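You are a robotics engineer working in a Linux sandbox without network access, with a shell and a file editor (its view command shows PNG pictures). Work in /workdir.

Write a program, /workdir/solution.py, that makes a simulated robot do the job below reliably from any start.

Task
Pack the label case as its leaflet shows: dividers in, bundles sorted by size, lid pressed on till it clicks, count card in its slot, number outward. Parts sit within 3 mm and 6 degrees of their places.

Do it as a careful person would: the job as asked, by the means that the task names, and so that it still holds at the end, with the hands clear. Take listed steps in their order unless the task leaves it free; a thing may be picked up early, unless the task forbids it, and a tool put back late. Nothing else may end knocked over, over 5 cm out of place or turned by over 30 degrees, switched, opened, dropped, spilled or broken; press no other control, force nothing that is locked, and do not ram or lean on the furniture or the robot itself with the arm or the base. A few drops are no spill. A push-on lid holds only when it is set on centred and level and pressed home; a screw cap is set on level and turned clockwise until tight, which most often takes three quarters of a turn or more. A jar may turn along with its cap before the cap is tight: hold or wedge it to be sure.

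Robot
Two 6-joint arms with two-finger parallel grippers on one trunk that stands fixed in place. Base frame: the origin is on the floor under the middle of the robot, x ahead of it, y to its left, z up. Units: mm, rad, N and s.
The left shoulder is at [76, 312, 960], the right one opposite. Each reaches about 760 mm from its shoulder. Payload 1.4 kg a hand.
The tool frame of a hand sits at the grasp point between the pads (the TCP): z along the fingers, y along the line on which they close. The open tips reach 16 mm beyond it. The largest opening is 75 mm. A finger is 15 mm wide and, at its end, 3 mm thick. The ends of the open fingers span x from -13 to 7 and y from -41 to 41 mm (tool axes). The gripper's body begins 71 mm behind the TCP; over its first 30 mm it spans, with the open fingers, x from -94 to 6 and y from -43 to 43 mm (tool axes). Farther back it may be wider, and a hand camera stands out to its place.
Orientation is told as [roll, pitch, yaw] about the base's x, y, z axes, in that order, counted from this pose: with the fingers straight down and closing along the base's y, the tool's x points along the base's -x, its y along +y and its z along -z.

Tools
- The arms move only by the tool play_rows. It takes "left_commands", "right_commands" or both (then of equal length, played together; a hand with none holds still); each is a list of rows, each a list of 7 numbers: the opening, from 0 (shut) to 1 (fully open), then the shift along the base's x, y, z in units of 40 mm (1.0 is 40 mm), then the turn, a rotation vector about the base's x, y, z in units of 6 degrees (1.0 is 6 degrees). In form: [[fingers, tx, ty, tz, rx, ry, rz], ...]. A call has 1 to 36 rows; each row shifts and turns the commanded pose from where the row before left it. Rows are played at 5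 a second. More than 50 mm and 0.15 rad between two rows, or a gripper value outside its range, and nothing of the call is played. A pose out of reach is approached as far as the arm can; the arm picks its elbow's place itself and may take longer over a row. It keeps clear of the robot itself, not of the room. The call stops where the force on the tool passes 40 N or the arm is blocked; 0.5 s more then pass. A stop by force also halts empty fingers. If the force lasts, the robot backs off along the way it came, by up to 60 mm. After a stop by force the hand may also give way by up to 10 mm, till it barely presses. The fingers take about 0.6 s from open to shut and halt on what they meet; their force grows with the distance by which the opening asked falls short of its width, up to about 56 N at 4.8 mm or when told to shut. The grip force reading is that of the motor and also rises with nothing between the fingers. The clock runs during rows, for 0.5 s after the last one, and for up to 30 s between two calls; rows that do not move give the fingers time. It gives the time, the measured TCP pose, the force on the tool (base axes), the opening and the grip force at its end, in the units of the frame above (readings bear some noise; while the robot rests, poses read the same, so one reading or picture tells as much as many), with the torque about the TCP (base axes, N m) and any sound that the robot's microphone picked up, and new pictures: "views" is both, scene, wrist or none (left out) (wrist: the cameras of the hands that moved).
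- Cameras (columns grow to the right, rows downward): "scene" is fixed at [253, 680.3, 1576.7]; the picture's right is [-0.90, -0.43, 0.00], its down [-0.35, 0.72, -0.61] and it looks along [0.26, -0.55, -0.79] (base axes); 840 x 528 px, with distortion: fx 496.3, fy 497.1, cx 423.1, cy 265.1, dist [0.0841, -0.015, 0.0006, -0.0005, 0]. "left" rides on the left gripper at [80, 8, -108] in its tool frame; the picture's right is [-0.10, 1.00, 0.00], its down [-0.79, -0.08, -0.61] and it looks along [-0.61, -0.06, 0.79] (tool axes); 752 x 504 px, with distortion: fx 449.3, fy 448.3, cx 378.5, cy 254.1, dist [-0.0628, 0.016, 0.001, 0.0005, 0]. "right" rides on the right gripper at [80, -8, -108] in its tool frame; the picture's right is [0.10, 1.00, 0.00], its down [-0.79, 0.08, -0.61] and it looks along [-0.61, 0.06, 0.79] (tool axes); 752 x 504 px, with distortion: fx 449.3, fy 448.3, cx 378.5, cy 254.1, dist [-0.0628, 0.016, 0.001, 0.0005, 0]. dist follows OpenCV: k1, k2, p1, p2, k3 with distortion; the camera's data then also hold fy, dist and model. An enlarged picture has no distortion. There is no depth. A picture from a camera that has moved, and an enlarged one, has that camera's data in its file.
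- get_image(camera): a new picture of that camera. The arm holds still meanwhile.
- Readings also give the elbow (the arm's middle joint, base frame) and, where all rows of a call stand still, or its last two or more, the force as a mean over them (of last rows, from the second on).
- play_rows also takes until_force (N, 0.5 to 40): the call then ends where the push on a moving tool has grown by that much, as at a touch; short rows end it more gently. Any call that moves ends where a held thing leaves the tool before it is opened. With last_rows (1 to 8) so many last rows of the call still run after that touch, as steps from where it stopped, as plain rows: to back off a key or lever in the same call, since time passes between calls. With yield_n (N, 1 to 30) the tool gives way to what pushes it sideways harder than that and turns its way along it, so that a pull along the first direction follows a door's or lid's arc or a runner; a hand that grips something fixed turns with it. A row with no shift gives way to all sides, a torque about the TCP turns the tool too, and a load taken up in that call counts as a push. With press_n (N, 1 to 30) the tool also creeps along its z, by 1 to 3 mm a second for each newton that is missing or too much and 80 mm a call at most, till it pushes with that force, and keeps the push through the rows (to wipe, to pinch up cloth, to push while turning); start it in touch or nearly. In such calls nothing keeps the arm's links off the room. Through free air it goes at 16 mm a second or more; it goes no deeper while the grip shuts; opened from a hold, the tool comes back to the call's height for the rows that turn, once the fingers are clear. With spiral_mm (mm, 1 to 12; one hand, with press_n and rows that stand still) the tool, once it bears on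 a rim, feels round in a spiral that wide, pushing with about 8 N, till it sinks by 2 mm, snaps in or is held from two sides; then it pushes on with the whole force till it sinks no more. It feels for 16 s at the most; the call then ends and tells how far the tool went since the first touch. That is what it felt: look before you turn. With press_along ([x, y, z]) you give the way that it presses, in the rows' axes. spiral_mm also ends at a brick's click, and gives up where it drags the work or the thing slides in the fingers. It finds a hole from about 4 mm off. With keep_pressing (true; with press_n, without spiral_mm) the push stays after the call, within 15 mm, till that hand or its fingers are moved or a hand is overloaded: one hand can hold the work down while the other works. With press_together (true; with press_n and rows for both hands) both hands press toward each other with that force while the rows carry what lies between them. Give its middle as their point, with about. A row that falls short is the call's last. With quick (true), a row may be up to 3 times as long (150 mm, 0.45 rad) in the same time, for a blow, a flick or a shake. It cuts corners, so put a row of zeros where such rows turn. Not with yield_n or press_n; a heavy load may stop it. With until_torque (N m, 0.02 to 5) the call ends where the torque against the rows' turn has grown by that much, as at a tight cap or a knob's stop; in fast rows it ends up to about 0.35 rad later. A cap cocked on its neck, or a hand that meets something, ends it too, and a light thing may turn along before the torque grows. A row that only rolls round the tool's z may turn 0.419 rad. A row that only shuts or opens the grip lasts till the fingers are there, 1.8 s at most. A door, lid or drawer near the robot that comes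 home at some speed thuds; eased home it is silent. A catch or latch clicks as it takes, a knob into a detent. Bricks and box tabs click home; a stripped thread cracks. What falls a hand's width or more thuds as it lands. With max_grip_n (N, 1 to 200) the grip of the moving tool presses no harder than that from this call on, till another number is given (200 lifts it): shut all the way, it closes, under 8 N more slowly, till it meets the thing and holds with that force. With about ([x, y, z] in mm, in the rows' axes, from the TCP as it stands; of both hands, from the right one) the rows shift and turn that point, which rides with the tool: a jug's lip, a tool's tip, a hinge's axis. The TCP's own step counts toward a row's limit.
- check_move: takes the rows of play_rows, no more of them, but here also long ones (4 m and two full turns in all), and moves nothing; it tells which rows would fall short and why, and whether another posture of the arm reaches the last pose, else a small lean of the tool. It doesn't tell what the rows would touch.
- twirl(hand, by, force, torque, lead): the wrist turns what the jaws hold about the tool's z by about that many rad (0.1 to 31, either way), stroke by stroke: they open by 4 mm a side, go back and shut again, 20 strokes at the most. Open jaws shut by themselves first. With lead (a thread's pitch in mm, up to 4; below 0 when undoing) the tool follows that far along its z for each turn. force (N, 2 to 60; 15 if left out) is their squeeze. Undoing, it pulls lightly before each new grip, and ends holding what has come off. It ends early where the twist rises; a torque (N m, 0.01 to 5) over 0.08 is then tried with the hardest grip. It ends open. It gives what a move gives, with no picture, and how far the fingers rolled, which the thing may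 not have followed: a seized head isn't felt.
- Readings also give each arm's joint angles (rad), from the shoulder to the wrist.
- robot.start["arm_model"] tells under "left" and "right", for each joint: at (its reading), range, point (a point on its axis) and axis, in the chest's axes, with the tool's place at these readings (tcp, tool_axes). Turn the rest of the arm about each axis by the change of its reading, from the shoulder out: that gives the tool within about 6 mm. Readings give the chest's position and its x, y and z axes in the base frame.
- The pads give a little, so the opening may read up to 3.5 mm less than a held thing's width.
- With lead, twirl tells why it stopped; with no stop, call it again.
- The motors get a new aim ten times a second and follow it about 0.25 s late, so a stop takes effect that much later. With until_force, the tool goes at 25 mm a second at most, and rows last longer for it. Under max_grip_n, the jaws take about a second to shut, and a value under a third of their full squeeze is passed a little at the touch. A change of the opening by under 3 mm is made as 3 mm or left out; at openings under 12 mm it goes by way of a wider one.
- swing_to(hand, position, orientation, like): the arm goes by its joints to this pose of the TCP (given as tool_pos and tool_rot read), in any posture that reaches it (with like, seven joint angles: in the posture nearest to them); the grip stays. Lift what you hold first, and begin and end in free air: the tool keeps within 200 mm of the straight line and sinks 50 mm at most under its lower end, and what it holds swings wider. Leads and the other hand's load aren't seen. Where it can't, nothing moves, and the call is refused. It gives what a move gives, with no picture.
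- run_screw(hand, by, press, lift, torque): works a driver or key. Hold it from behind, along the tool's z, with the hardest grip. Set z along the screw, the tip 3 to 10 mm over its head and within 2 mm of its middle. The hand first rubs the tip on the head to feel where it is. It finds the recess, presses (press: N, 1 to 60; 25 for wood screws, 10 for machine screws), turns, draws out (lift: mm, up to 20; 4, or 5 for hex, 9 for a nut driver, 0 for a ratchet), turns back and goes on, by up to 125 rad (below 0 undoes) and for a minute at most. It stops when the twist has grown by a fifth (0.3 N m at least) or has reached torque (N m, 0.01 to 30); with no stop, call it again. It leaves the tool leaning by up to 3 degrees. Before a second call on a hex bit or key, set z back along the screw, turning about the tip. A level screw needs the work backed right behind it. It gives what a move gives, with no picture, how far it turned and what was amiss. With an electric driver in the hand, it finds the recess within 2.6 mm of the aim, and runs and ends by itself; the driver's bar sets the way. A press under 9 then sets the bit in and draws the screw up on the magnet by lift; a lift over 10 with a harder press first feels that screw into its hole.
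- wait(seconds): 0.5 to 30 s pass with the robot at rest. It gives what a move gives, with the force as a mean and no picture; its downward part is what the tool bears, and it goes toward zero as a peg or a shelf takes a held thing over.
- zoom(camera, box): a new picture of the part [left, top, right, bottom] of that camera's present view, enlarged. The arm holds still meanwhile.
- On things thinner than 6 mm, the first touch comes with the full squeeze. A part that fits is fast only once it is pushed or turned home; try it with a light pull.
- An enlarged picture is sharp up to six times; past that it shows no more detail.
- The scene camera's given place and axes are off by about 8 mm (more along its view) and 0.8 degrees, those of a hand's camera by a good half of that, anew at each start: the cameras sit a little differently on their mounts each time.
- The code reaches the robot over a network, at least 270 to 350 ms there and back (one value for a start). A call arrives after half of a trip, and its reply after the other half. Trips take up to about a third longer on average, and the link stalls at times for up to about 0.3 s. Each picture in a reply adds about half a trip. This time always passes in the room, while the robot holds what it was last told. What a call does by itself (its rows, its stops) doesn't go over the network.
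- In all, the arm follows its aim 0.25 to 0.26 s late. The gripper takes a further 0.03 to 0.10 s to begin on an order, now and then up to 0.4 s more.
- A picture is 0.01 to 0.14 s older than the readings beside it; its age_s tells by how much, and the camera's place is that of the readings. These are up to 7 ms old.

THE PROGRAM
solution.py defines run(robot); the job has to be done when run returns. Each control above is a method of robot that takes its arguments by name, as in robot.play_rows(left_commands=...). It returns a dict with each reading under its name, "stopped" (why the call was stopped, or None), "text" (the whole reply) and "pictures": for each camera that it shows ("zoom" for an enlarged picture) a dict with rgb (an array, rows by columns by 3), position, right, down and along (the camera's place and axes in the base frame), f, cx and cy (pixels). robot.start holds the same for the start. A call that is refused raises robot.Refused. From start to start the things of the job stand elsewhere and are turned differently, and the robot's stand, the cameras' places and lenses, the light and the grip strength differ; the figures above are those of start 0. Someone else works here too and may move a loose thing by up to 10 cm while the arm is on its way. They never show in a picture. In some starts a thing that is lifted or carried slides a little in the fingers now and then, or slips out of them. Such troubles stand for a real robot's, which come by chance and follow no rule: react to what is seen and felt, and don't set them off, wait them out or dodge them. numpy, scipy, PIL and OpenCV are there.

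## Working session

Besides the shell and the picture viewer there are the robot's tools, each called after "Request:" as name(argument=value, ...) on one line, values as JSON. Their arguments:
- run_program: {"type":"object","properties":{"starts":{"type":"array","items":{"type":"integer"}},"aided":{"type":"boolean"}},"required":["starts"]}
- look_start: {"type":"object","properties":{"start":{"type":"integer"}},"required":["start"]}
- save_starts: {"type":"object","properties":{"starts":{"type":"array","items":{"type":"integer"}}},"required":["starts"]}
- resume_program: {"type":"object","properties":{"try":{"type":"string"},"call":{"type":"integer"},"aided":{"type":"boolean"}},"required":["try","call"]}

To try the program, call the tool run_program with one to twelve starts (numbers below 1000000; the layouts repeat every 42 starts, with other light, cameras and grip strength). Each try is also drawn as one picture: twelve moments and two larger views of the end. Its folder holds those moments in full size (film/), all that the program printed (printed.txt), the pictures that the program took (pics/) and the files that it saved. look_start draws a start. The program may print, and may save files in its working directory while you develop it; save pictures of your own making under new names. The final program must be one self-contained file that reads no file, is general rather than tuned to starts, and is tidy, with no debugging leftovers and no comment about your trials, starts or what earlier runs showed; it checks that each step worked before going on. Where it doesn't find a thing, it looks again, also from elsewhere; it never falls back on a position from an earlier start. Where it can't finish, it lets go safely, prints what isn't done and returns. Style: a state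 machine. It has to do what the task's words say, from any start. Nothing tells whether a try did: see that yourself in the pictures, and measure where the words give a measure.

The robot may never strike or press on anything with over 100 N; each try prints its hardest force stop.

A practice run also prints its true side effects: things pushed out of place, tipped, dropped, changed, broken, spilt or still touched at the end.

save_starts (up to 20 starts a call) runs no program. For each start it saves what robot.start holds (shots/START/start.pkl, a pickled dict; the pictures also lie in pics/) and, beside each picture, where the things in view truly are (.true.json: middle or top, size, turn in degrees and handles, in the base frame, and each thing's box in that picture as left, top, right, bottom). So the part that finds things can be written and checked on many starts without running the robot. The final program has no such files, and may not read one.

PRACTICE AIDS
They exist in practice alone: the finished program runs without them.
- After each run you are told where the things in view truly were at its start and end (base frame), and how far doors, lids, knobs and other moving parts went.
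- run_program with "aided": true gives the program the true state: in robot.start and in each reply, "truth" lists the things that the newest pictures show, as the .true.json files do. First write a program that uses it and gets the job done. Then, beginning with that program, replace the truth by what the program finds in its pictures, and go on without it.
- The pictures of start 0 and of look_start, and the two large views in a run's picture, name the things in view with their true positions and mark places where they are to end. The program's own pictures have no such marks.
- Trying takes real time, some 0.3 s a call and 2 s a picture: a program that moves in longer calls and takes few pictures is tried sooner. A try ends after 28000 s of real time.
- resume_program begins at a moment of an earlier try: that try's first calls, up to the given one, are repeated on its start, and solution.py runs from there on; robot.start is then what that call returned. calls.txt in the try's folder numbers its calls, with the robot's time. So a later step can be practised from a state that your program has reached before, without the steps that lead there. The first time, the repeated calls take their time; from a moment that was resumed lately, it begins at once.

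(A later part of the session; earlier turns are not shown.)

View /workdir/pics/m1.png

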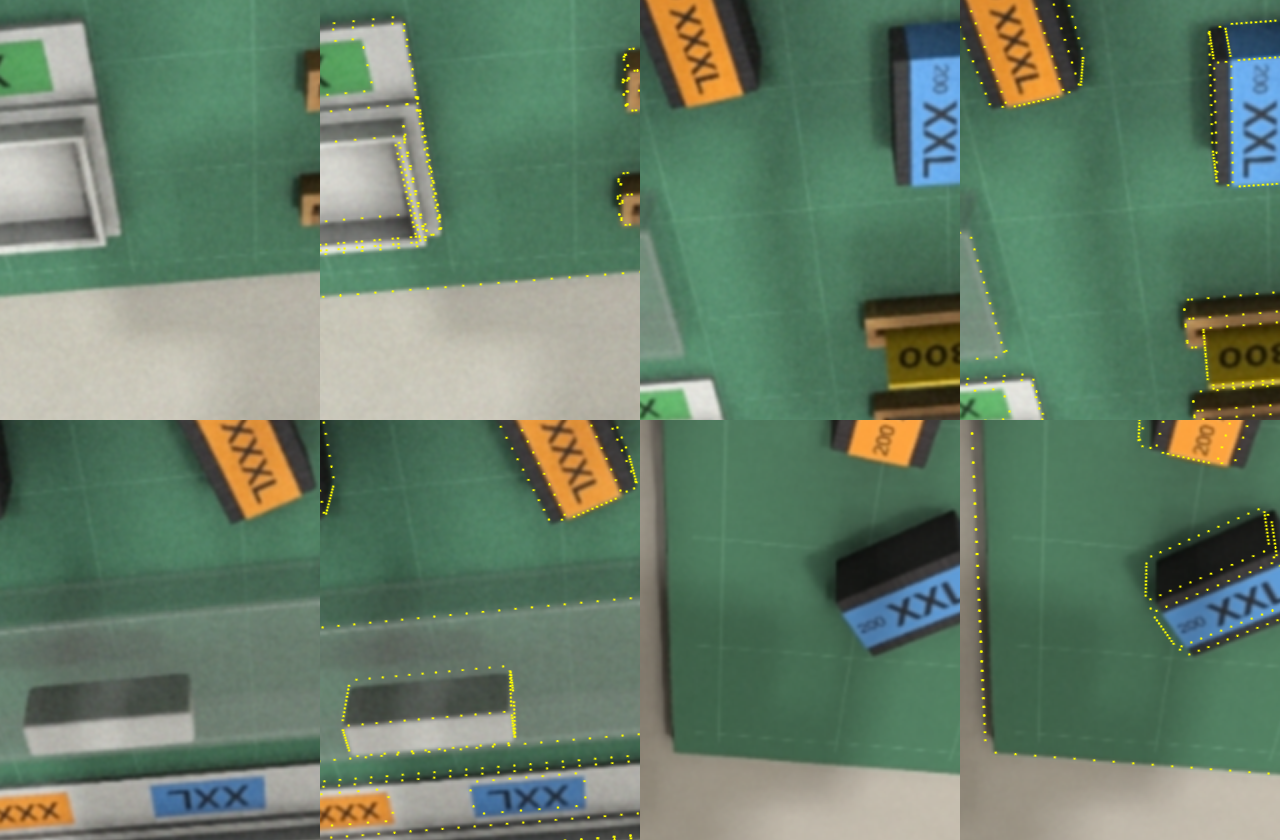

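```bash
cd /workdir && wc -l dev/src/*.py && cat dev/src/10_geometry.py dev/src/20_parts.py
```

```text
   72 dev/src/10_geometry.py
  151 dev/src/20_parts.py
  311 dev/src/30_vision.py
  173 dev/src/40_arm.py
  159 dev/src/50_workplace.py
  213 dev/src/60_planning.py
  261 dev/src/70_packer.py
 1340 total
"""Packs the label case: dividers, bundles by size, lid, count card.

Everything is worked out in the case frame: origin on the work board under the middle of the
trough, x away from the size stickers, y along the trough towards the XL end, z up; mm and rad.
Each hand camera is located by fitting the edges of the known station to its picture, which also
calibrates the arm as the job goes on. The state machine is the class Packer at the end.
"""
import copy
import functools
import itertools
from collections import namedtuple

import cv2
import numpy as np
from scipy.spatial.transform import Rotation

# ----------------------------------------------------------------------------------- geometry

X, Y, Z = np.eye(3)
CORNERS = np.array(list(itertools.product((-1, 1), repeat=3)))
BOX_EDGES = CORNERS[[(a, b) for a in range(8) for b in range(a) if a ^ b in (1, 2, 4)]]


def pose(place=(0, 0, 0), axes=np.eye(3)):
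    place, axes = np.asarray(place, float), np.asarray(axes, float)
    T = np.zeros(np.broadcast_shapes(place.shape[:-1], axes.shape[:-2]) + (4, 4))
    T[..., :3, :3], T[..., :3, 3], T[..., 3, 3] = axes, place, 1
    return T


def turn(axis, angle=1.0):
    vector = np.asarray(angle, float)[..., None] * axis
    axes = Rotation.from_rotvec(vector.reshape(-1, 3)).as_matrix()
    return pose(axes=axes.reshape(vector.shape + (3,)))


def inverse(T):
    return np.linalg.inv(T)


def apply(T, points):
    points = np.asarray(points, float)
    shift = T[..., :3, 3] if points.ndim == 1 else T[..., None, :3, 3]
    return points @ np.swapaxes(T[..., :3, :3], -1, -2) + shift


def nudged(T, step):
    """T shifted by step[:3] and turned about its own origin by the rotation vector step[3:]."""
    return pose(T[..., :3, 3] + step[..., :3], (turn(step[..., 3:]) @ T)[..., :3, :3])


def difference(A, B):
    """The step that nudges B onto A."""
    shift, rotation = A[..., :3, 3] - B[..., :3, 3], A[..., :3, :3] @ np.swapaxes(B[..., :3, :3], -1, -2)
    return np.concatenate([shift, Rotation.from_matrix(rotation.reshape(-1, 3, 3)).as_rotvec().reshape(shift.shape)], -1)


def length(vectors):
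    return np.linalg.norm(vectors, axis=-1)


def levelled(T):
    """T set down on the board, with only its turn about z kept."""
    return pose(T[:3, 3] * (1, 1, 0)) @ turn(Z, np.arctan2(T[1, 0], T[0, 0]))


def spread(shift, angle, frame=np.eye(4)):
    """Covariance of a pose with these standard deviations along and about the frame's axes."""
    axes = np.kron(np.eye(2), frame[:3, :3])
    return axes @ np.diag(np.r_[np.ones(3) * shift, np.ones(3) * angle] ** 2) @ axes.T


# -------------------------------------------------------------------------------------- parts

COLOURS = dict(bench=(178, 174, 166), mat=(70, 110, 89), case=(197, 197, 197), wood=(165, 122, 80),
               cloth=(38, 38, 40), white=(225, 222, 215), card=(200, 165, 30), glass=(192, 197, 200),
               xl=(93, 160, 101), xxl=(86, 135, 197), xxxl=(208, 139, 59), red=(190, 60, 55),
               purple=(145, 110, 190))
SIZES = ("xl", "xxl", "xxxl")
BUNDLES = SIZES + ("red", "purple")

BOARD_HEIGHT = 740.0
BOARD_X, BOARD_Y, BENCH = (-257.6, 72.4), (-320.0, 320.0), -10.0
FLOOR, LEDGE, RIM, CARD_RIM, HOLDER_RIM = 3.3, 7.1, 16.6, 14.6, 11.1
STICKER_X, STICKER_Y = -45.9, dict(xl=111.1, xxl=28.2, xxxl=-55.2)
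DIVIDER_Y = (76.8, -20.25)
BUNDLE_Y = dict(xl=(97.0, 125.4), xxl=(56.7, 28.3, -0.1), xxxl=(-40.4, -68.8, -97.2, -125.6))
CARD_SLOT = (-50.8, -116.5)
HOLDERS = ((-87.6, 245.0), (-32.6, 245.0), (22.4, 245.0))

Step = namedtuple("Step", "kind goal")
STEPS = ([Step("divider", pose((0, y, FLOOR + 13))) for y in DIVIDER_Y]
         + [Step(size, pose((0, y, FLOOR + 12))) for size in SIZES for y in BUNDLE_Y[size]]
         + [Step("lid", pose((0, 0, LEDGE + 12.3))), Step("card", pose((*CARD_SLOT, FLOOR + 20)) @ turn(Z, np.pi / 2))])

Box = namedtuple("Box", "material pose half")


def box(material, x, y, z):
    spans = np.sort([x, y, z])
    return Box(material, pose(spans.mean(1)), np.ptp(spans, axis=1) / 2)


def walls(material, middle, outer, inner, z):
    (x, y), found = middle, []
    for s in (-1, 1):
        found.append(box(material, (x + s * inner[0], x + s * outer[0]), (y - outer[1], y + outer[1]), z))
        found.append(box(material, (x - outer[0], x + outer[0]), (y + s * inner[1], y + s * outer[1]), z))
    return found


def bevel(middle, axis, half_length, size):
    """A square bar standing on one edge: the lead-in of a rib or a wall."""
    return Box("case", pose(middle) @ turn(axis, np.pi / 4), np.where(axis, half_length, size / 2 ** 0.5))


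def pocket(middle, outer, inner, top, lead):
    found = walls("case", middle, outer, inner, (FLOOR, top - lead))
    found += walls("case", middle, outer, np.add(inner, lead), (top - lead, top))
    for s in (-1, 1):
        found.append(bevel((middle[0] + s * (inner[0] + lead), middle[1], top - lead), Y, inner[1] + lead, lead))
        found.append(bevel((middle[0], middle[1] + s * (inner[1] + lead), top - lead), X, inner[0] + lead, lead))
    return found


def board_boxes():
    found = [box("mat", BOARD_X, BOARD_Y, (-0.5, 0)), box("wood", BOARD_X, BOARD_Y, (BENCH, -0.1))]
    for middle in HOLDERS:
        found += walls("wood", middle, (8, 29.1), (2.2, 25.6), (0, HOLDER_RIM))
    return found


def case_boxes():
    found = [box("case", (-59.9, 31.5), (-148.5, 148.5), (0, FLOOR))]
    found += walls("case", (0, 0), (31.7, 148.5), (26, 143), (1, LEDGE))
    found += pocket((0, 0), (26.9, 143.8), (23.3, 140.5), RIM, 1.5)
    found += pocket(CARD_SLOT, (6.1, 27.1), (1.4, 22.5), CARD_RIM, 1.4)
    for y, side, end in itertools.product(DIVIDER_Y, (-3.4, 3.4), (-1, 1)):
        found.append(box("case", (end * 19.8, end * 24), (y + side - 1.6, y + side + 1.6), (FLOOR, RIM - 1.5)))
        found.append(bevel((end * 21.9, y + side, RIM - 1.5), X, 2.1, 1.6))
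    for size, y in STICKER_Y.items():
        found.append(box(size, (STICKER_X - 10.1, STICKER_X + 10.1), (y - 24.1, y + 24.1), (FLOOR, FLOOR + 0.4)))
    return found


SHAPES = {size: [box("cloth", (-22, 22), (-14, 14), (-11.6, 11.6)), box(size, (-22.5, 22.5), (-9, 9), (-12, 12))]
          for size in BUNDLES}
SHAPES.update(divider=[box("white", (-23, 23), (-1.5, 1.5), (-13, 13))],
              card=[box("card", (-22, 22), (-1, 1), (-20, 20))],
              lid=[box("glass", (-30.3, 30.3), (-147.3, 147.3), (-12.3, 12.3)),
                   box("case", (-7, 7), (-28, 28), (12.3, 36.2))],
              board=board_boxes(), case=case_boxes(), station=board_boxes() + case_boxes())


class Thing:
    """A rigid thing made of boxes. A bundle's print is on its +z face, the card's on its +y face."""

    def __init__(self, kind, where):
        self.kind, self.pose, self.print_seen, self.packed = kind, where, False, False
        boxes = SHAPES[kind]
        self.frames = np.array([b.pose for b in boxes])
        self.halves = np.array([b.half for b in boxes])
        self.colours = np.array([COLOURS[b.material] for b in boxes], float)
        self.clear = np.array([b.material == "glass" for b in boxes])
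        self.half = self.halves.max(0)
        top_only = BOX_EDGES[(BOX_EDGES[:, :, 2] > 0).all(1)]
        self.edges = np.concatenate([apply(b.pose, (BOX_EDGES if b.half[2] > 0.5 else top_only) * b.half)
                                     for b in boxes])

    @property
    def middle(self):
        return self.pose[:3, 3]

    def reach(self, where, direction=Z):
        """How far the thing extends from its middle in a direction, when posed so."""
        return np.abs(direction @ where[..., :3, :3]) @ self.half

    def outline(self):
        """Points along the edges of its main box, in its own axes."""
        ends = BOX_EDGES * self.half
        return np.concatenate([np.linspace(a, b, 2 + int(length(b - a) / 12)) for a, b in ends])

    def twins(self):
        """The turns that leave it as good as unchanged."""
        axes = dict(card=[], divider=[X, Y, Z]).get(self.kind, [Z])
        return np.array([np.eye(4)] + [turn(axis, np.pi) for axis in axes])


class Solids:
    """The boxes of several things, for casting rays at."""

    def __init__(self, things):
        self.frames = np.concatenate([t.pose @ t.frames for t in things])
        self.halves = np.concatenate([t.halves for t in things])
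        self.colours = np.concatenate([t.colours for t in things])
        self.clear = np.concatenate([t.clear for t in things])

    def cast(self, eye, rays):
        """For each unit ray: distance to the first opaque box, its colour, its normal, and the colour seen."""
        axes, rows = self.frames[:, :3, :3], np.arange(len(rays))
        start = np.einsum("mji,mj->im", axes, eye - self.frames[:, :3, 3]).astype(np.float32)[:, None]
        slope = (rays @ axes.transpose(2, 1, 0) + 1e-9).astype(np.float32)
        middle, half = -start / slope, self.halves.T.astype(np.float32)[:, None] / np.abs(slope)
        entry = middle - half
        distance = entry.max(0)
        distance[(distance > (middle + half).min(0)) | (distance < 0)] = np.inf

        def first(allowed):
            masked = np.where(allowed, distance, np.inf)
            index = masked.argmin(1)
            face, hit = entry[:, rows, index].argmax(0), np.isfinite(masked[rows, index])[:, None]
            normal = np.where(hit, -np.sign(slope[face, rows, index])[:, None] * axes[index, :, face], Z)
            colour = np.where(hit, self.colours[index], COLOURS["bench"])
            return masked[rows, index], colour, normal, colour * (0.6 + 0.4 * normal[:, 2:])

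        depth, colour, normal, seen = first(~self.clear)
        if self.clear.any():
            glass_depth, glass, glass_normal, _ = first(self.clear)
            share = 0.27 * ((glass_depth < depth) & (glass_normal[:, 2] > 0.5))[:, None]
            colour, seen = colour + share * (glass - colour), seen + share * (glass - seen)
        return depth, colour, normal, seen
```

```bash
cd /workdir && cat dev/src/30_vision.py
```

```text
# ------------------------------------------------------------------------------------- vision

# One finger's outline as the hand camera sees it (tool axes, y from the pad outwards): up the
# outer edge, over the tip and down the far edge of the pad.
FINGER = np.array([[6.04, 22.87, -49.0], [5.98, 13.22, -25.75], [5.88, 7.56, -11.94], [5.71, 6.13, -3.3],
                   [5.91, 2.59, 15.5], [5.0, 0.15, 15.57], [-5.22, 0.04, 15.21], [-17.84, 0.05, 1.17],
                   [-32.99, 1.1, -15.45], [-44.75, 1.91, -28.38]])

Probes = namedtuple("Probes", "points pixels normals contrast faint")
Fit = namedtuple("Fit", "pose information share count")


def contrast(before, after):
    """A change of colour, with the brightness counting less than the hue."""
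    change = np.log((after + 15) / (before + 15))
    return change - 0.6 * change.mean(-1, keepdims=True)


def chroma(rgb):
    logs = np.log(np.asarray(rgb, np.float32) + 10)
    return logs - logs.mean(-1, keepdims=True)


class View:
    """A picture, with the pose that its camera is believed to have."""

    def __init__(self, picture):
        self.image = cv2.GaussianBlur(np.asarray(picture["rgb"], np.float32), (0, 0), 0.7)
        self.size = np.array(self.image.shape[1::-1])
        self.lens = np.array([[picture["f"], 0, picture["cx"]],
                              [0, picture.get("fy", picture["f"]), picture["cy"]], [0, 0, 1.0]])
        self.distortion = np.array(picture.get("dist", np.zeros(5)), float)
        axes = Rotation.from_matrix(np.c_[picture["right"], picture["down"], picture["along"]]).as_matrix()
        self.pose = pose(picture["position"], axes)
        self.free = np.ones(self.image.shape[:2], np.uint8)

    @property
    def eye(self):
        return self.pose[:3, 3]

    def project(self, points):
        local = (points - self.eye) @ self.pose[:3, :3]
        depth = np.maximum(local[..., 2], 0.1)
        x, y, (k1, k2, p1, p2) = local[..., 0] / depth, local[..., 1] / depth, self.distortion[:4]
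        r = np.minimum(x * x + y * y, 2.5)
        gain = 1 + k1 * r + k2 * r * r + 2 * p1 * np.clip(y, -2, 2) + 2 * p2 * np.clip(x, -2, 2)
        return np.stack([x * gain + p2 * r, y * gain + p1 * r], -1) * np.diag(self.lens)[:2] + self.lens[:2, 2]

    def rays(self, pixels):
        flat = cv2.undistortPoints(np.asarray(pixels, float).reshape(-1, 1, 2), self.lens, self.distortion)[:, 0]
        rays = np.c_[flat, np.ones(len(flat))] @ self.pose[:3, :3].T
        return rays / length(rays)[:, None]

    def on_level(self, pixel, z):
        ray = self.rays(pixel)[0]
        return self.eye + ray * (z - self.eye[2]) / min(ray[2], -0.01)

    def shows(self, pixels):
        inside = ((pixels > 4) & (pixels < self.size - 5)).all(-1)
        index = np.clip(pixels, 0, self.size - 1).astype(int)
        return inside & (self.free[index[..., 1], index[..., 0]] > 0)

    def colours(self, pixels):
        grid = pixels.astype(np.float32).reshape(len(pixels), -1, 2)
        found = cv2.remap(self.image, grid, None, cv2.INTER_LINEAR, borderMode=cv2.BORDER_REPLICATE)
        return found.reshape(pixels.shape[:-1] + (3,))

    def hide_hand(self, tool, opening):
        """Marks the part of the picture that the hand's own fingers and body cover."""
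        root = [[-80, 2, -60], [6, 2, -66], [6, 29, -66], [6, 28, -56]]
        outlines = [(np.r_[FINGER, root] + Y * opening / 2) * (1, side, 1) for side in (-1, 1)]
        outlines.append(np.array([[7, -45, -62], [7, 45, -62], [7, 45, -90], [7, -45, -90]]))
        covered = np.zeros_like(self.free)
        for outline in outlines:
            cv2.fillPoly(covered, [self.project(apply(tool, outline)).round().astype(np.int32)], 1)
        self.free = 1 - cv2.dilate(covered, np.ones((9, 9)))

    def balanced(self):
        """The picture, tinted so that the green board has its usual colour."""
        rgb = self.image[::4, ::4].reshape(-1, 3)
        mat = rgb[length(chroma(rgb) - chroma(COLOURS["mat"])) < 0.17]
        return self.image * np.float32(COLOURS["mat"] / np.median(mat, 0) if len(mat) > 200 else 1)

    def materials(self):
        """A mask for each material, from the colour of each pixel."""
        rgb, names = self.balanced, BUNDLES + ("card", "mat", "wood", "case")
        hues, known = chroma(rgb), chroma([COLOURS[name] for name in names])
        nearest = (hues @ known.T - (known ** 2).sum(1) / 2).argmax(-1)
        masks = {name: nearest == index for index, name in enumerate(names)}
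        brightness = rgb.max(-1)
        masks["cloth"] = (masks["case"] & (brightness < 75)) | (brightness < 28)
        masks["white"] = masks["case"] & (brightness > 85) & (length(hues - known[-1]) < 0.11)
        return {name: mask & (self.free > 0) for name, mask in masks.items()}


def edge_probes(view, thing, others):
    """Points on the thing's edges that should show, with the change of colour expected across each."""
    ends = apply(thing.pose, thing.edges)
    spans = ends[:, 1] - ends[:, 0]
    pixels_per_mm = view.lens[0, 0] / np.maximum(length(ends.mean(1) - view.eye), 90)
    counts = np.clip(length(spans) * pixels_per_mm / 8, 1 if len(ends) > 100 else 12, 100).astype(int)
    edge = np.repeat(np.arange(len(ends)), counts)
    along = (np.arange(len(edge)) - (np.cumsum(counts) - counts)[edge] + 0.5) / counts[edge]
    points = ends[edge, 0] + along[:, None] * spans[edge]
    pixels = view.project(points)
    tangents = (view.project(points + 0.001 * spans[edge]) - pixels) * 1000
    keep = view.shows(pixels) & (length(tangents) * np.minimum(along, 1 - along) > 2)
    solids = Solids([thing] + others)
    sight = points[keep] - view.eye
    keep[keep] = solids.cast(view.eye, sight / length(sight)[:, None])[0] > length(sight) - 0.15
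    if keep.sum() < 8:
        return None
    points, pixels, tangents = points[keep], pixels[keep], tangents[keep]
    normals = tangents[:, ::-1] * (-1, 1) / length(tangents)[:, None]
    _, colour_a, normal_a, seen_a = solids.cast(view.eye, view.rays(pixels - 1.5 * normals))
    _, colour_b, normal_b, seen_b = solids.cast(view.eye, view.rays(pixels + 1.5 * normals))
    faint = length(colour_a - colour_b) < 1
    keep = ~faint | ((normal_a * normal_b).sum(1) < 0.9)
    if keep.sum() < 8:
        return None
    return Probes(points[keep], pixels[keep], normals[keep], contrast(seen_a, seen_b)[keep], faint[keep])


def finger_probes(view, tool, opening):
    points, normals = [], []
    for side, k in itertools.product((-1, 1), range(len(FINGER) - 1)):
        a, b = apply(tool, (FINGER[k:k + 2] + Y * opening / 2) * (1, side, 1))
        tangent = view.project(b) - view.project(a)
        count = max(6, int(length(tangent) / 5))
        along = np.linspace(0.05, 0.95, count) if length(b - a) > 5 else np.linspace(0.4, 0.6, count)
        points.append(a + along[:, None] * (b - a))
        normals.append(np.tile(side * tangent[::-1] * (-1, 1) / length(tangent), (count, 1)))
    points = np.concatenate(points)
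    return Probes(points, view.project(points), np.concatenate(normals), np.full(points.shape, 0.25),
                  np.zeros(len(points), bool))


def edge_matches(view, probes, radius):
    """For each probe, the offsets along its normal of the likeliest edges, and their scores."""
    steps = np.arange(-radius - 3, radius + 4)
    lines = probes.pixels[:, None] + steps[:, None] * probes.normals[:, None]
    across = probes.normals[:, None, ::-1] * (1, -1)
    profile = sum(view.colours(lines + k * across) for k in (-1.5, 0, 1.5)) / 3
    slope = length(profile[:, 2:] - profile[:, :-2])
    before, here, after = slope[:, 1:-3], slope[:, 2:-2], slope[:, 3:-1]
    found, wanted = contrast(profile[:, 1:-5], profile[:, 5:-1]), probes.contrast[:, None]
    found_size, wanted_size = length(found) + 1e-6, length(wanted) + 1e-6
    likeness = (found * wanted).sum(2) / found_size / wanted_size
    greyness = np.abs(found.sum(2)) / 3 ** 0.5 / found_size
    crease = np.where((likeness > 0) & (wanted_size > 0.03), 0.6, 0.25) * greyness ** 4 * np.minimum(found_size / 0.12, 1)
    border = np.maximum(likeness, 0) ** 3 * np.minimum(found_size / (0.6 * wanted_size), 1) ** 2
    scores = np.where(probes.faint[:, None], crease, border) * ((here > before) & (here >= after) & (here > 4))
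    offsets = steps[3:-3] + np.clip(0.5 * (before - after) / np.minimum(before - 2 * here + after, -1e-6), -1, 1)
    best = np.argsort(-scores, 1)[:, :5]
    return np.take_along_axis(offsets, best, 1), np.take_along_axis(scores, best, 1)


def fit_pose(view, probe, expected, covariance, radius, start=None, camera=False):
    """Fits a pose so that the edges given by probe(pose) fall on edges of the picture.

    The pose is a thing's, or with camera=True the view's own. It is drawn towards the expected
    one as the covariance allows; edges are first sought within radius pixels.
    """
    current, stiffness = expected if start is None else start, np.linalg.inv(covariance)
    radii = [int(r) for r in (radius, radius / 2, radius / 5) if r >= 5] + [4, 3]
    for radius in radii:
        probes = probe(current)
        if probes is None:
            return Fit(expected, np.zeros((6, 6)), 0.0, 0)
        moved = view.project(probes.points + 0.05 * np.eye(3)[:, None]) - probes.pixels
        slopes = (moved * probes.normals).sum(2).T / 0.05
        slopes = np.c_[slopes, np.cross(probes.points - current[:3, 3], slopes)] * (-1 if camera else 1)
        offsets, scores = edge_matches(view, probes, radius)
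        pull, step = stiffness @ difference(current, expected), np.zeros(6)
        for blur in np.geomspace(0.6 * radius, max(0.6, radius / 10), 14):
            votes = scores * np.exp(-0.5 * ((offsets - (slopes @ step)[:, None]) / blur) ** 2)
            total = votes.sum(1)
            weights = total / (total + 0.08) * np.sqrt(scores.max(1))
            weighted = slopes.T * weights / (2 * blur) ** 2
            targets = (votes * offsets).sum(1) / (total + 1e-12)
            step = np.linalg.solve(weighted @ slopes + stiffness, weighted @ targets - pull)
        current = nudged(current, step)
    matched = weights[~probes.faint] > 0.4
    return Fit(current, weighted @ slopes, float(matched.sum() / max(len(matched), 1)), len(matched))


def fit_camera(view, landmark, others, expected, covariance, radius):
    def probe(where):
        trial.pose = where
        return edge_probes(trial, landmark, others)

    trial = copy.copy(view)
    return fit_pose(trial, probe, expected, covariance, radius, camera=True)


def fit_thing(view, kind, expected, others, covariance, radius, start=None):
    return fit_pose(view, lambda where: edge_probes(view, Thing(kind, where), others),
                    expected, covariance, radius, start)


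def loosened(fit, covariance):
    return fit._replace(information=fit.information @ np.linalg.inv(np.eye(6) + covariance @ fit.information))


def merged(fits):
    first, information = fits[0].pose, sum(fit.information for fit in fits)
    pull = sum(fit.information @ difference(fit.pose, first) for fit in fits)
    step = np.linalg.solve(information + np.linalg.inv(spread(30, 0.1)), pull)
    return fits[0]._replace(pose=nudged(first, step), information=information)


def blobs(mask, least):
    """The middles and areas of the patches of a mask, largest first."""
    mask = cv2.morphologyEx(mask.astype(np.uint8), cv2.MORPH_CLOSE, np.ones((3, 3)))
    _, _, stats, middles = cv2.connectedComponentsWithStats(cv2.morphologyEx(mask, cv2.MORPH_OPEN, np.ones((3, 3))))
    return sorted(((m, s[4]) for m, s in zip(middles[1:], stats[1:]) if s[4] >= least), key=lambda b: -b[1])


def find_case(view, model):
    """Seeks the size stickers in a view whose frame has z = 0 on the board.

    Returns the case's rough pose in that frame and the camera's fit in the case's own frame, or None.
    """
    masks, guesses = view.materials, []
    spots = {size: [view.on_level(m, FLOOR) for m, _ in blobs(masks[size], 20)[:10]] for size in SIZES}
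    grid = np.array([(x, y, 0) for x in range(-330, 150, 20) for y in range(-390, 400, 20)])
    on_board = (np.abs(grid[:, 0] - np.mean(BOARD_X)) < np.ptp(BOARD_X) / 2) & (np.abs(grid[:, 1]) < BOARD_Y[1])
    on_board &= (np.abs(grid[:, 0] + 14) > 46) | (np.abs(grid[:, 1]) > 149)
    for first, second in itertools.combinations(SIZES, 2):
        for a, b in itertools.product(spots[first], spots[second]):
            if abs(length(a - b) / (STICKER_Y[first] - STICKER_Y[second]) - 1) < 0.25:
                middle = (STICKER_X, (STICKER_Y[first] + STICKER_Y[second]) / 2, FLOOR)
                case = pose((a + b) / 2) @ turn(Z, np.arctan2(b[0] - a[0], a[1] - b[1])) @ inverse(pose(middle))
                pixels = view.project(apply(case, grid))
                shown = view.shows(pixels)
                green = masks["mat"][tuple(pixels[shown].astype(int).T[::-1])]
                guesses.append(((green == on_board[shown]).sum() / (shown.sum() + 10), case))
    for _, case in sorted(guesses, key=lambda g: -g[0])[:3]:
        fit = fit_camera(view, Thing(model, pose()), [], inverse(case) @ view.pose, spread(30, 0.08), 40)
        if fit.share > 0.6 and fit.count > 120:
            return case, fit
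    return None


def resting_turns(kind):
    """The ways in which a thing of this kind may be found lying, flat or propped on an edge."""
    half_turn, full_turn = (turn(Z, np.radians(np.arange(0, end, 10))) for end in (180, 360))
    if kind in BUNDLES:
        return np.concatenate([half_turn, half_turn @ turn(X, np.pi / 2), half_turn @ turn(Y, np.pi / 2),
                               full_turn @ turn(X, 0.4), full_turn @ turn(Y, 0.35)])
    return np.concatenate([half_turn @ turn(X, np.pi / 2), half_turn, full_turn @ turn(X, 0.9)])


def match_patch(view, kind, pixel, height):
    """The few poses of a thing that would best explain the coloured patch at a pixel."""
    middle = view.on_level(pixel, height)
    shrink = min(1.0, length(middle - view.eye) / view.lens[0, 0])
    boxes = SHAPES[kind]
    crop = np.array([[shrink, 0, 64 - shrink * pixel[0]], [0, shrink, 64 - shrink * pixel[1]]])
    evidence = [cv2.warpAffine((2 * view.materials[b.material].astype(np.float32) - 1) * view.free, crop, (128, 128))
                for b in boxes]
    found = []
    for turned in resting_turns(kind):
        where = pose(middle) @ turned
        eye, drawing = apply(inverse(where), view.eye), np.zeros((80, 80), np.uint8)
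        for index, b in enumerate(boxes):
            corners = ((view.project(apply(where, CORNERS * b.half)) - pixel) * shrink + 40).round().astype(np.int32)
            for axis in (0, 2) if index else (0, 1, 2):
                if abs(eye[axis]) > b.half[axis]:
                    cv2.fillConvexPoly(drawing, cv2.convexHull(corners[CORNERS[:, axis] * eye[axis] > 0]), index + 1)
        score = sum(cv2.matchTemplate(e, (drawing == index + 1).astype(np.float32), cv2.TM_CCORR) * (index + 1)
                    for index, e in enumerate(evidence))
        _, best, _, at = cv2.minMaxLoc(score)
        found.append((best, pose(view.on_level(pixel + (np.array(at) - 24) / shrink, height)) @ turned))
    return [where for score, where in sorted(found, key=lambda f: -f[0])[:3] if score > 100]


def match_lid(view, bare):
    """The pose of the lid that would best explain where the bare board looks paler than elsewhere."""
    green, half, cell = chroma(COLOURS["mat"]), SHAPES["lid"][0].half, 3
    paleness = (np.clip(1 - chroma(view.balanced) @ green / (green @ green), 0, 0.5) - 0.2) * bare * view.free
    grid = np.moveaxis(np.mgrid[-480:300:cell, -480:480:cell, 2 * half[2]:2 * half[2] + 1], 0, -1)[:, :, 0]
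    evidence = cv2.remap(paleness.astype(np.float32), view.project(grid).astype(np.float32), None, cv2.INTER_LINEAR)
    found = []
    for turned in turn(Z, np.radians(np.arange(0, 180, 2))):
        drawing = np.zeros((111, 111), np.float32)
        for border, value in ((12, -1), (0, 1)):
            corners = apply(turned, CORNERS * (half + border))[:, 1::-1] / cell + 55
            cv2.fillConvexPoly(drawing, cv2.convexHull(corners.round().astype(np.int32)), value)
        _, best, _, (column, row) = cv2.minMaxLoc(cv2.matchTemplate(evidence, drawing, cv2.TM_CCORR))
        found.append((best, pose(grid[row + 55, column + 55] - half[2] * Z) @ turned))
    return [where for score, where in sorted(found, key=lambda f: -f[0])[:1] if score > 150]


def shows_print(view, thing, axis, others):
    """Whether the thing's face on this axis that is turned to the camera is printed; None if it can't be told."""
    eye = apply(inverse(thing.pose), view.eye)
    side = np.sign(eye[axis]) * thing.half[axis]
    reach = (6, 16)[axis == 1]
    grid = [np.insert([a, b], axis, side) for a in np.linspace(-18, 18, 37) for b in np.linspace(-reach, reach, 13)]
    points = apply(thing.pose, grid)
    sight, pixels = points - view.eye, view.project(points)
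    shown = view.shows(pixels) & (Solids(others).cast(view.eye, sight / length(sight)[:, None])[0] > length(sight))
    if abs(eye[axis]) - abs(side) < 0.3 * length(eye) or shown.mean() < 0.6:
        return None
    brightness = view.colours(pixels[shown]).max(1)
    return bool((brightness < 0.7 * np.percentile(brightness, 75)).mean() > 0.04)
```

```bash
cd /workdir && cat dev/src/40_arm.py dev/src/50_workplace.py
```

```text
# --------------------------------------------------------------------------------------- arms

JOINTS = ((Z, (0, 0, 0)), (Y, (20, 0, 0)), (Y, (0, 0, 264)), (Y, (-60, 0, 245)), (X, (0, 0, 74)), (Z, (0, 0, 0)))
WRIST_TO_TCP = np.array([44, 0, 166.3])
STRAIGHT_ELBOW = np.arctan2(60, 245)
JOINT_LOW = np.array([-1.9, -1.5, STRAIGHT_ELBOW + 0.25, -1.53, -1.53, -2.05])
JOINT_HIGH = np.array([1.9, 2.05, 3.05, 1.53, 1.53, 2.05])
FINGERS_DOWN = pose(axes=np.diag([-1, 1, -1]))
WIDE_OPEN = 75.0
# Points on the gripper's body and on the camera, in tool axes.
HAND_BULK = np.array([*itertools.product((-95, -44, 7), (-45, 45), (-71, -101, -150)),
                      *((x, y, z) for x, z in ((88, -102), (102, -120), (86, -132)) for y in (-19, -6, 6, 19))], float)
PLAY = spread(0.8, 0.003)
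# Likely size of an arm's errors: of its stand, joint offsets, joint sag per mm of lever, of its tool.
ERROR_SPREAD = np.r_[30, 30, 10, 0.005, 0.005, 0.06, [0.04] * 6, [1e-4] * 6, 2, 2, 2, [0.006] * 3]


def link_frames(joints):
    frames = [np.eye(4)]
    for k, (axis, offset) in enumerate(JOINTS):
        frames.append(frames[-1] @ pose(offset) @ turn(axis, joints[..., k]))
    return np.stack(frames[1:], -3)


def tool_at(joints):
    return link_frames(joints)[..., -1, :, :] @ pose(WRIST_TO_TCP)


def joints_at(tool):
    """Joint angles for a tool pose in the arm's own frame; out of reach, the elbow comes out straight."""
    upper, fore, last = (length(np.array(offset)) for _, offset in JOINTS[2:5])
    x, y, z = np.moveaxis(apply(tool, -WRIST_TO_TCP), -1, 0)
    swing = np.arctan2(y, x)
    axes = turn(Z, -swing) @ tool
    pitch = np.arctan2(axes[..., 0, 2], axes[..., 2, 2]) % (2 * np.pi)
    out, up = np.hypot(x, y) - JOINTS[1][1][0] - last * np.sin(pitch), z - last * np.cos(pitch)
    bend = np.arccos(np.clip((out ** 2 + up ** 2 - upper ** 2 - fore ** 2) / (2 * upper * fore), -1, 1))
    shoulder = np.arctan2(out, up) - np.arctan2(fore * np.sin(bend), upper + fore * np.cos(bend))
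    elbow = bend + STRAIGHT_ELBOW
    return np.stack([swing, shoulder, elbow, pitch - shoulder - elbow, -np.arcsin(np.clip(axes[..., 1, 2], -1, 1)),
                     np.arctan2(axes[..., 1, 0], axes[..., 1, 1])], -1)


def joint_errors(errors, joints):
    frames = link_frames(joints)
    axes = np.einsum("...kij,kj->...ki", frames[..., :3, :3], np.array([axis for axis, _ in JOINTS]))
    hand = apply(frames[..., -1, :, :], 66 * Z)
    levers = np.cross(axes, hand[..., None, :] - frames[..., :3, 3])[..., 2]
    return errors[..., 6:12] - errors[..., 12:18] * levers


def true_tool(errors, joints):
    stand, tool = nudged(np.eye(4), errors[..., :6]), nudged(np.eye(4), errors[..., 18:])
    return stand @ tool_at(joints + joint_errors(errors, joints)) @ tool


class Arm:
    """One arm: turns true poses in the case frame into rows, and learns its errors from its camera."""

    def __init__(self, robot, side):
        self.robot, self.side, self.outward = robot, side, 1 if side == "left" else -1
        points = robot.start["arm_model"][side]["point"]
        self.foot = pose(np.add(robot.start["chest position"], [*points[0][:2], points[1][2]]))
        self.stand = self.foot
        self.errors, self.error_covariance, self.slack = np.zeros(24), np.diag(ERROR_SPREAD ** 2), np.eye(4)
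        self.sightings, self.opening = [], WIDE_OPEN
        self.note(robot.start)
        self.mount = inverse(self.reading) @ View(robot.start["pictures"][side]).pose
        self.mount_fits = [Fit(inverse(self.mount), np.linalg.inv(spread(7, 0.004)), 1.0, 0)]

    def note(self, reply):
        self.reply, self.width = reply, reply[self.side + "_grip_width"]
        axes = Rotation.from_euler("xyz", reply[self.side + "_tool_rot"]).as_matrix()
        self.reading = pose(reply[self.side + "_tool_pos"], axes) @ FINGERS_DOWN

    @property
    def joints(self):
        return joints_at(inverse(self.foot) @ self.reading)

    @property
    def tool(self):
        return self.tool_for(self.joints)

    @property
    def robot_frame(self):
        return self.stand @ nudged(np.eye(4), self.errors[:6] * (1, 1, 1, 0, 0, 0)) @ inverse(self.foot)

    def tool_for(self, joints):
        return self.stand @ true_tool(self.errors, joints) @ self.slack

    def joints_for(self, tool):
        stand, end = self.stand @ nudged(np.eye(4), self.errors[:6]), nudged(np.eye(4), self.errors[18:]) @ self.slack
        true = joints_at(inverse(stand) @ tool @ inverse(end))
        joints = true - joint_errors(self.errors, true - self.errors[6:12])
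        joints[..., 2] = np.where(true[..., 2] > STRAIGHT_ELBOW, joints[..., 2], STRAIGHT_ELBOW)
        return joints

    def leeway(self, tool):
        """How far a pose is from a joint's limit, in rad, or from the robot's own body, in units of 100 mm."""
        joints = self.joints_for(tool)
        x, y, z = np.moveaxis(apply(tool_at(joints), HAND_BULK), -1, 0)
        gaps = np.minimum(np.maximum(x - 110, z + 105), np.maximum(x - 75, np.abs(y) - 55))
        return np.concatenate([joints - JOINT_LOW, JOINT_HIGH - joints, gaps / 100], -1).min(-1)

    def camera_slopes(self, joints):
        trials = self.errors + np.r_[np.zeros((1, 24)), 1e-3 * np.diag(ERROR_SPREAD)]
        cameras = self.stand @ true_tool(trials, joints[..., None, :]) @ self.mount
        changes = difference(cameras[..., 1:, :, :], cameras[..., :1, :, :])
        return cameras[..., 0, :, :], np.swapaxes(changes, -1, -2) / (1e-3 * ERROR_SPREAD)

    def camera_covariance(self):
        slopes = self.camera_slopes(self.joints)[1]
        return slopes @ self.error_covariance @ slopes.T + PLAY

    def view_of(self, picture):
        view = View(picture)
        self.reading = view.pose @ self.mount_fits[0].pose
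        if self.width > WIDE_OPEN - 0.3 and len(self.mount_fits) < 6:
            self.learn_mount(view)
        view.pose = self.tool @ self.mount
        view.hide_hand(self.tool, self.width)
        return view

    def look(self):
        return self.view_of(self.robot.get_image(camera=self.side)["pictures"][self.side])

    def learn_mount(self, view):
        """Finds where the camera sits on the hand from the outline of the open fingers."""
        nominal, view.pose = self.mount_fits[0].pose, np.eye(4)
        fit = fit_pose(view, lambda tool: finger_probes(view, tool, WIDE_OPEN), nominal, spread(7, 0.004), 70)
        if fit.share > 0.55:
            self.mount_fits.append(fit)
            self.mount = inverse(merged(self.mount_fits).pose)

    def learn(self, fit):
        """Refits the arm's errors to all camera poses measured so far."""
        weight = loosened(fit, PLAY).information
        self.sightings.append((self.joints, fit.pose, weight))
        joints, cameras, weights = map(np.array, zip(*self.sightings))
        crowding = (length(joints - joints[:, None]) < 0.08).sum(1)
        for attempt in range(3):
            expected, slopes = self.camera_slopes(joints)
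            misses = difference(cameras, expected)
            trust = 1 / crowding / (1 + attempt * np.einsum("ni,nij,nj->n", misses, weights, misses) / 50)
            weighted = trust[:, None, None] * np.swapaxes(slopes, 1, 2) @ weights
            self.error_covariance = np.linalg.inv((weighted @ slopes).sum(0) + np.diag(ERROR_SPREAD ** -2))
            pull = np.einsum("nij,nj->i", weighted, misses) - self.errors / ERROR_SPREAD ** 2
            self.errors = self.errors + self.error_covariance @ pull
        tool = self.stand @ true_tool(self.errors, self.joints)
        camera = nudged(tool @ self.mount, PLAY @ weight @ difference(fit.pose, tool @ self.mount))
        self.slack = inverse(tool) @ camera @ inverse(self.mount)

    def play(self, steps, **options):
        """Plays steps of the commanded pose; False if the robot stopped short."""
        rows = np.c_[np.full(len(steps), self.opening / WIDE_OPEN), steps / np.repeat([40, np.radians(6)], 3)].tolist()
        for first in range(0, len(rows), 36):
            self.note(self.robot.play_rows(**{self.side + "_commands": rows[first:first + 36]}, **options))
            if self.reply["stopped"]:
                return False
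        return True

    def move(self, *tools, pace=30.0, **options):
        """Takes the tool through true poses, at so many mm a row."""
        path = np.r_[[self.reading], self.foot @ tool_at(self.joints_for(np.array(tools)))]
        legs = difference(path[1:], path[:-1])
        counts = 1 + np.maximum(length(legs[:, :3]) / pace, length(legs[:, 3:]) / 0.14).astype(int)
        return self.play(np.repeat(legs / counts[:, None], counts, 0), **options)

    def set_fingers(self, opening, **options):
        self.opening = min(opening, WIDE_OPEN)
        self.play(np.zeros((2, 6)), **options)


# ---------------------------------------------------------------------------------- workplace

WORK_AREA = np.array([[-330, -440], [150, 400]])


def settled(thing, where, level):
    """The pose in which the thing lies flat on a level, on the face that is lowest now."""
    up = where[:3, np.abs(where[2, :3]).argmax()]
    axis = np.cross(up * np.sign(up[2]), Z)
    flat = nudged(where, np.r_[0, 0, 0, axis / np.sinc(np.arcsin(length(axis)) / np.pi)])
    flat[2, 3] = level + thing.reach(flat)
    return flat


class Workplace:
    """What is known of the things on the bench, kept up to date from the hand cameras."""

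    def __init__(self):
        self.board, self.case, self.things = Thing("board", pose()), Thing("case", pose()), []
        self.held = self.in_hand = self.as_gripped = None

    def others(self, thing=None):
        return [t for t in [self.board, self.case] + self.things if t is not thing]

    def in_case(self, thing):
        x, y, _ = apply(inverse(self.case.pose), thing.middle)
        return thing is not self.held and -60 < x < 32 and abs(y) < 149

    def observe(self, arm):
        """Takes a picture, and finds its camera, the case and what the hand holds."""
        view = arm.look()
        if not arm.sightings:
            found = find_case(view, "station")
            if not found:
                return view
            arm.learn(found[1])
        if self.held:
            self.held.pose = arm.tool @ self.in_hand
        self.place_camera(arm, view)
        if self.held:
            self.find_held(arm, view)
        return view

    def place_camera(self, arm, view):
        expected, covariance = arm.tool @ arm.mount, 4 * arm.camera_covariance()
        doubt = np.trace(covariance[:3, :3]) ** 0.5 / 200 + np.trace(covariance[3:, 3:]) ** 0.5
        radius = np.clip(view.lens[0, 0] * doubt, 15, 40)
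        lever = np.c_[np.r_[X, 0, 0, 0], np.r_[Y, 0, 0, 0], np.r_[np.cross(Z, expected[:3, 3] - self.case.middle), Z]]
        drift = lever @ np.diag([1.5, 1.5, 0.01]) ** 2 @ lever.T
        by_board = fit_camera(view, self.board, self.others(self.board), expected, covariance, radius)
        by_case = fit_camera(view, self.case, self.others(self.case), expected, covariance + 4 * drift, radius + 5)
        case_seen = by_case.share > 0.5 and by_case.count > 50
        fits = [loosened(by_case, drift)] * case_seen + [by_board] * (by_board.share > 0.5 and by_board.count > 30)
        if fits:
            arm.learn(merged(fits))
        view.pose = arm.tool @ arm.mount
        if case_seen:
            self.move_case(view.pose @ inverse(by_case.pose) @ self.case.pose, view.eye)
        elif by_case.count > 50:
            found = find_case(view, "case")
            if found:
                self.move_case(view.pose @ inverse(found[1].pose), view.eye)

    def move_case(self, where, eye):
        near = pose(np.clip(apply(inverse(where), eye)[1], -140, 140) * Y)
        change = levelled(where @ near) @ inverse(self.case.pose @ near)
        for thing in [t for t in self.things if self.in_case(t)] + [self.case]:
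            thing.pose = change @ thing.pose

    def find_held(self, arm, view):
        tool, slide = arm.tool, spread((2, 0.3, 2), (0.01, 0.08, 0.01), arm.tool)
        fit = fit_thing(view, self.held.kind, tool @ self.as_gripped, self.others(self.held), slide, 15, tool @ self.in_hand)
        if fit.share > 0.4:
            self.in_hand = inverse(tool) @ fit.pose
        self.held.pose = tool @ self.in_hand

    def fit_resting(self, view, kind, guess, others, radius=12):
        """Fits a thing that lies somewhere; if it lies flat on the board or the bench, it is held to that."""
        shift, angle = ((0.8, 2, 2), 0.06) if self.in_case(Thing(kind, guess)) else ((6, 6, 3), 0.15)
        fit = fit_thing(view, kind, guess, others, spread(shift, 0.03 if kind == "lid" else angle, self.case.pose), radius)
        thing = Thing(kind, fit.pose)
        x, y, _ = thing.middle
        on_board = BOARD_X[0] < x < BOARD_X[1] and abs(y) < BOARD_Y[1]
        flat = settled(thing, fit.pose, 0 if on_board else BENCH)
        change = difference(flat, fit.pose)
        if length(change[3:]) < 0.125 and abs(change[2]) < 6 and not self.in_case(thing):
            flat[:3, 3] = view.on_level(view.project(thing.middle), flat[2, 3])
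            resting = fit_thing(view, kind, flat, others, spread((3, 3, 0.4), (0.005, 0.005, 0.1)), 5)
            if resting.share > fit.share - 0.15:
                return resting
        return fit

    def find_again(self, view, thing):
        """Whether the thing is about where it was, which updates its pose; None if it doesn't show."""
        fit = self.fit_resting(view, thing.kind, thing.pose, self.others(thing))
        if fit.count < 25:
            return None
        if fit.share > 0.55:
            thing.pose = fit.pose
            self.find_print(view, thing)
        return fit.share > 0.55

    def find_print(self, view, thing):
        """Turns a thing's pose over if its print shows on the other side than believed."""
        if thing.kind in SIZES + ("card",):
            axis, flip = (1, Z) if thing.kind == "card" else (2, X)
            printed = shows_print(view, thing, axis, self.others(thing))
            if printed is not None:
                thing.print_seen = True
                if printed != (apply(inverse(thing.pose), view.eye)[axis] > 0):
                    thing.pose = thing.pose @ turn(flip, np.pi)

    def take_stock(self, view, sought=None):
        """Forgets the things that are gone from a view, and adds those that are new in it."""
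        for thing in list(self.things):
            in_range = length(thing.middle - view.eye) < 400 and view.shows(view.project(thing.middle))
            if in_range and not thing.packed and self.find_again(view, thing) is False:
                self.things.remove(thing)
        for middle, kind in itertools.product(HOLDERS, ("card", "divider")):
            guess = pose((*middle, SHAPES[kind][0].half[2])) @ turn(Z, np.pi / 2)
            if length(guess[:3, 3] - view.eye) < 400:
                self.add_best(view, kind, [guess])
        for kind in BUNDLES + ("card", "divider"):
            material = SHAPES[kind][-1].material
            if kind in BUNDLES or kind == sought:
                for pixel, _ in blobs(view.materials[material] & self.unexplained(view, material), 60)[:12]:
                    spot = view.on_level(pixel, 10)
                    near = length(spot - view.eye) < 450 and (np.clip(spot[:2], *WORK_AREA) == spot[:2]).all()
                    if near and self.unexplained(view, material)[int(pixel[1]), int(pixel[0])]:
                        self.add_best(view, kind, match_patch(view, kind, pixel, 10))
        if self.lacks("lid"):
            bare = self.unexplained(view, *set(COLOURS) - {"mat", "wood"}) & ~self.unexplained(view, "mat")
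            self.add_best(view, "lid", match_lid(view, bare))

    def lacks(self, kind):
        return sum(t.kind == kind for t in self.things) < sum(step.kind == kind for step in STEPS)

    def unexplained(self, view, *materials):
        """The pixels where nothing known would show one of these materials."""
        mask = np.ones(view.free.shape, np.uint8)
        for thing in self.others():
            for b in SHAPES[thing.kind]:
                if b.material in materials:
                    edges = np.linspace(*np.swapaxes(BOX_EDGES, 0, 1), 2 + int(b.half.max() / 20)).reshape(-1, 3)
                    pixels = view.project(apply(thing.pose @ b.pose, edges * (b.half + 2)))
                    cv2.fillConvexPoly(mask, cv2.convexHull(np.clip(pixels, -9999, 9999).astype(np.int32)), 0)
        return mask > 0

    def add_best(self, view, kind, guesses):
        fits = [self.fit_resting(view, kind, g, self.others()) for g in guesses if not self.taken(g)]
        fits = [f for f in fits if f.share > 0.65 and f.count > 30 and not self.taken(f.pose)]
        if fits:
            self.things.append(Thing(kind, max(fits, key=lambda f: f.share).pose))
            self.find_print(view, self.things[-1])

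    def taken(self, where):
        return any(length(t.middle - where[:3, 3]) < 12 for t in self.things if t.kind != "lid")
```

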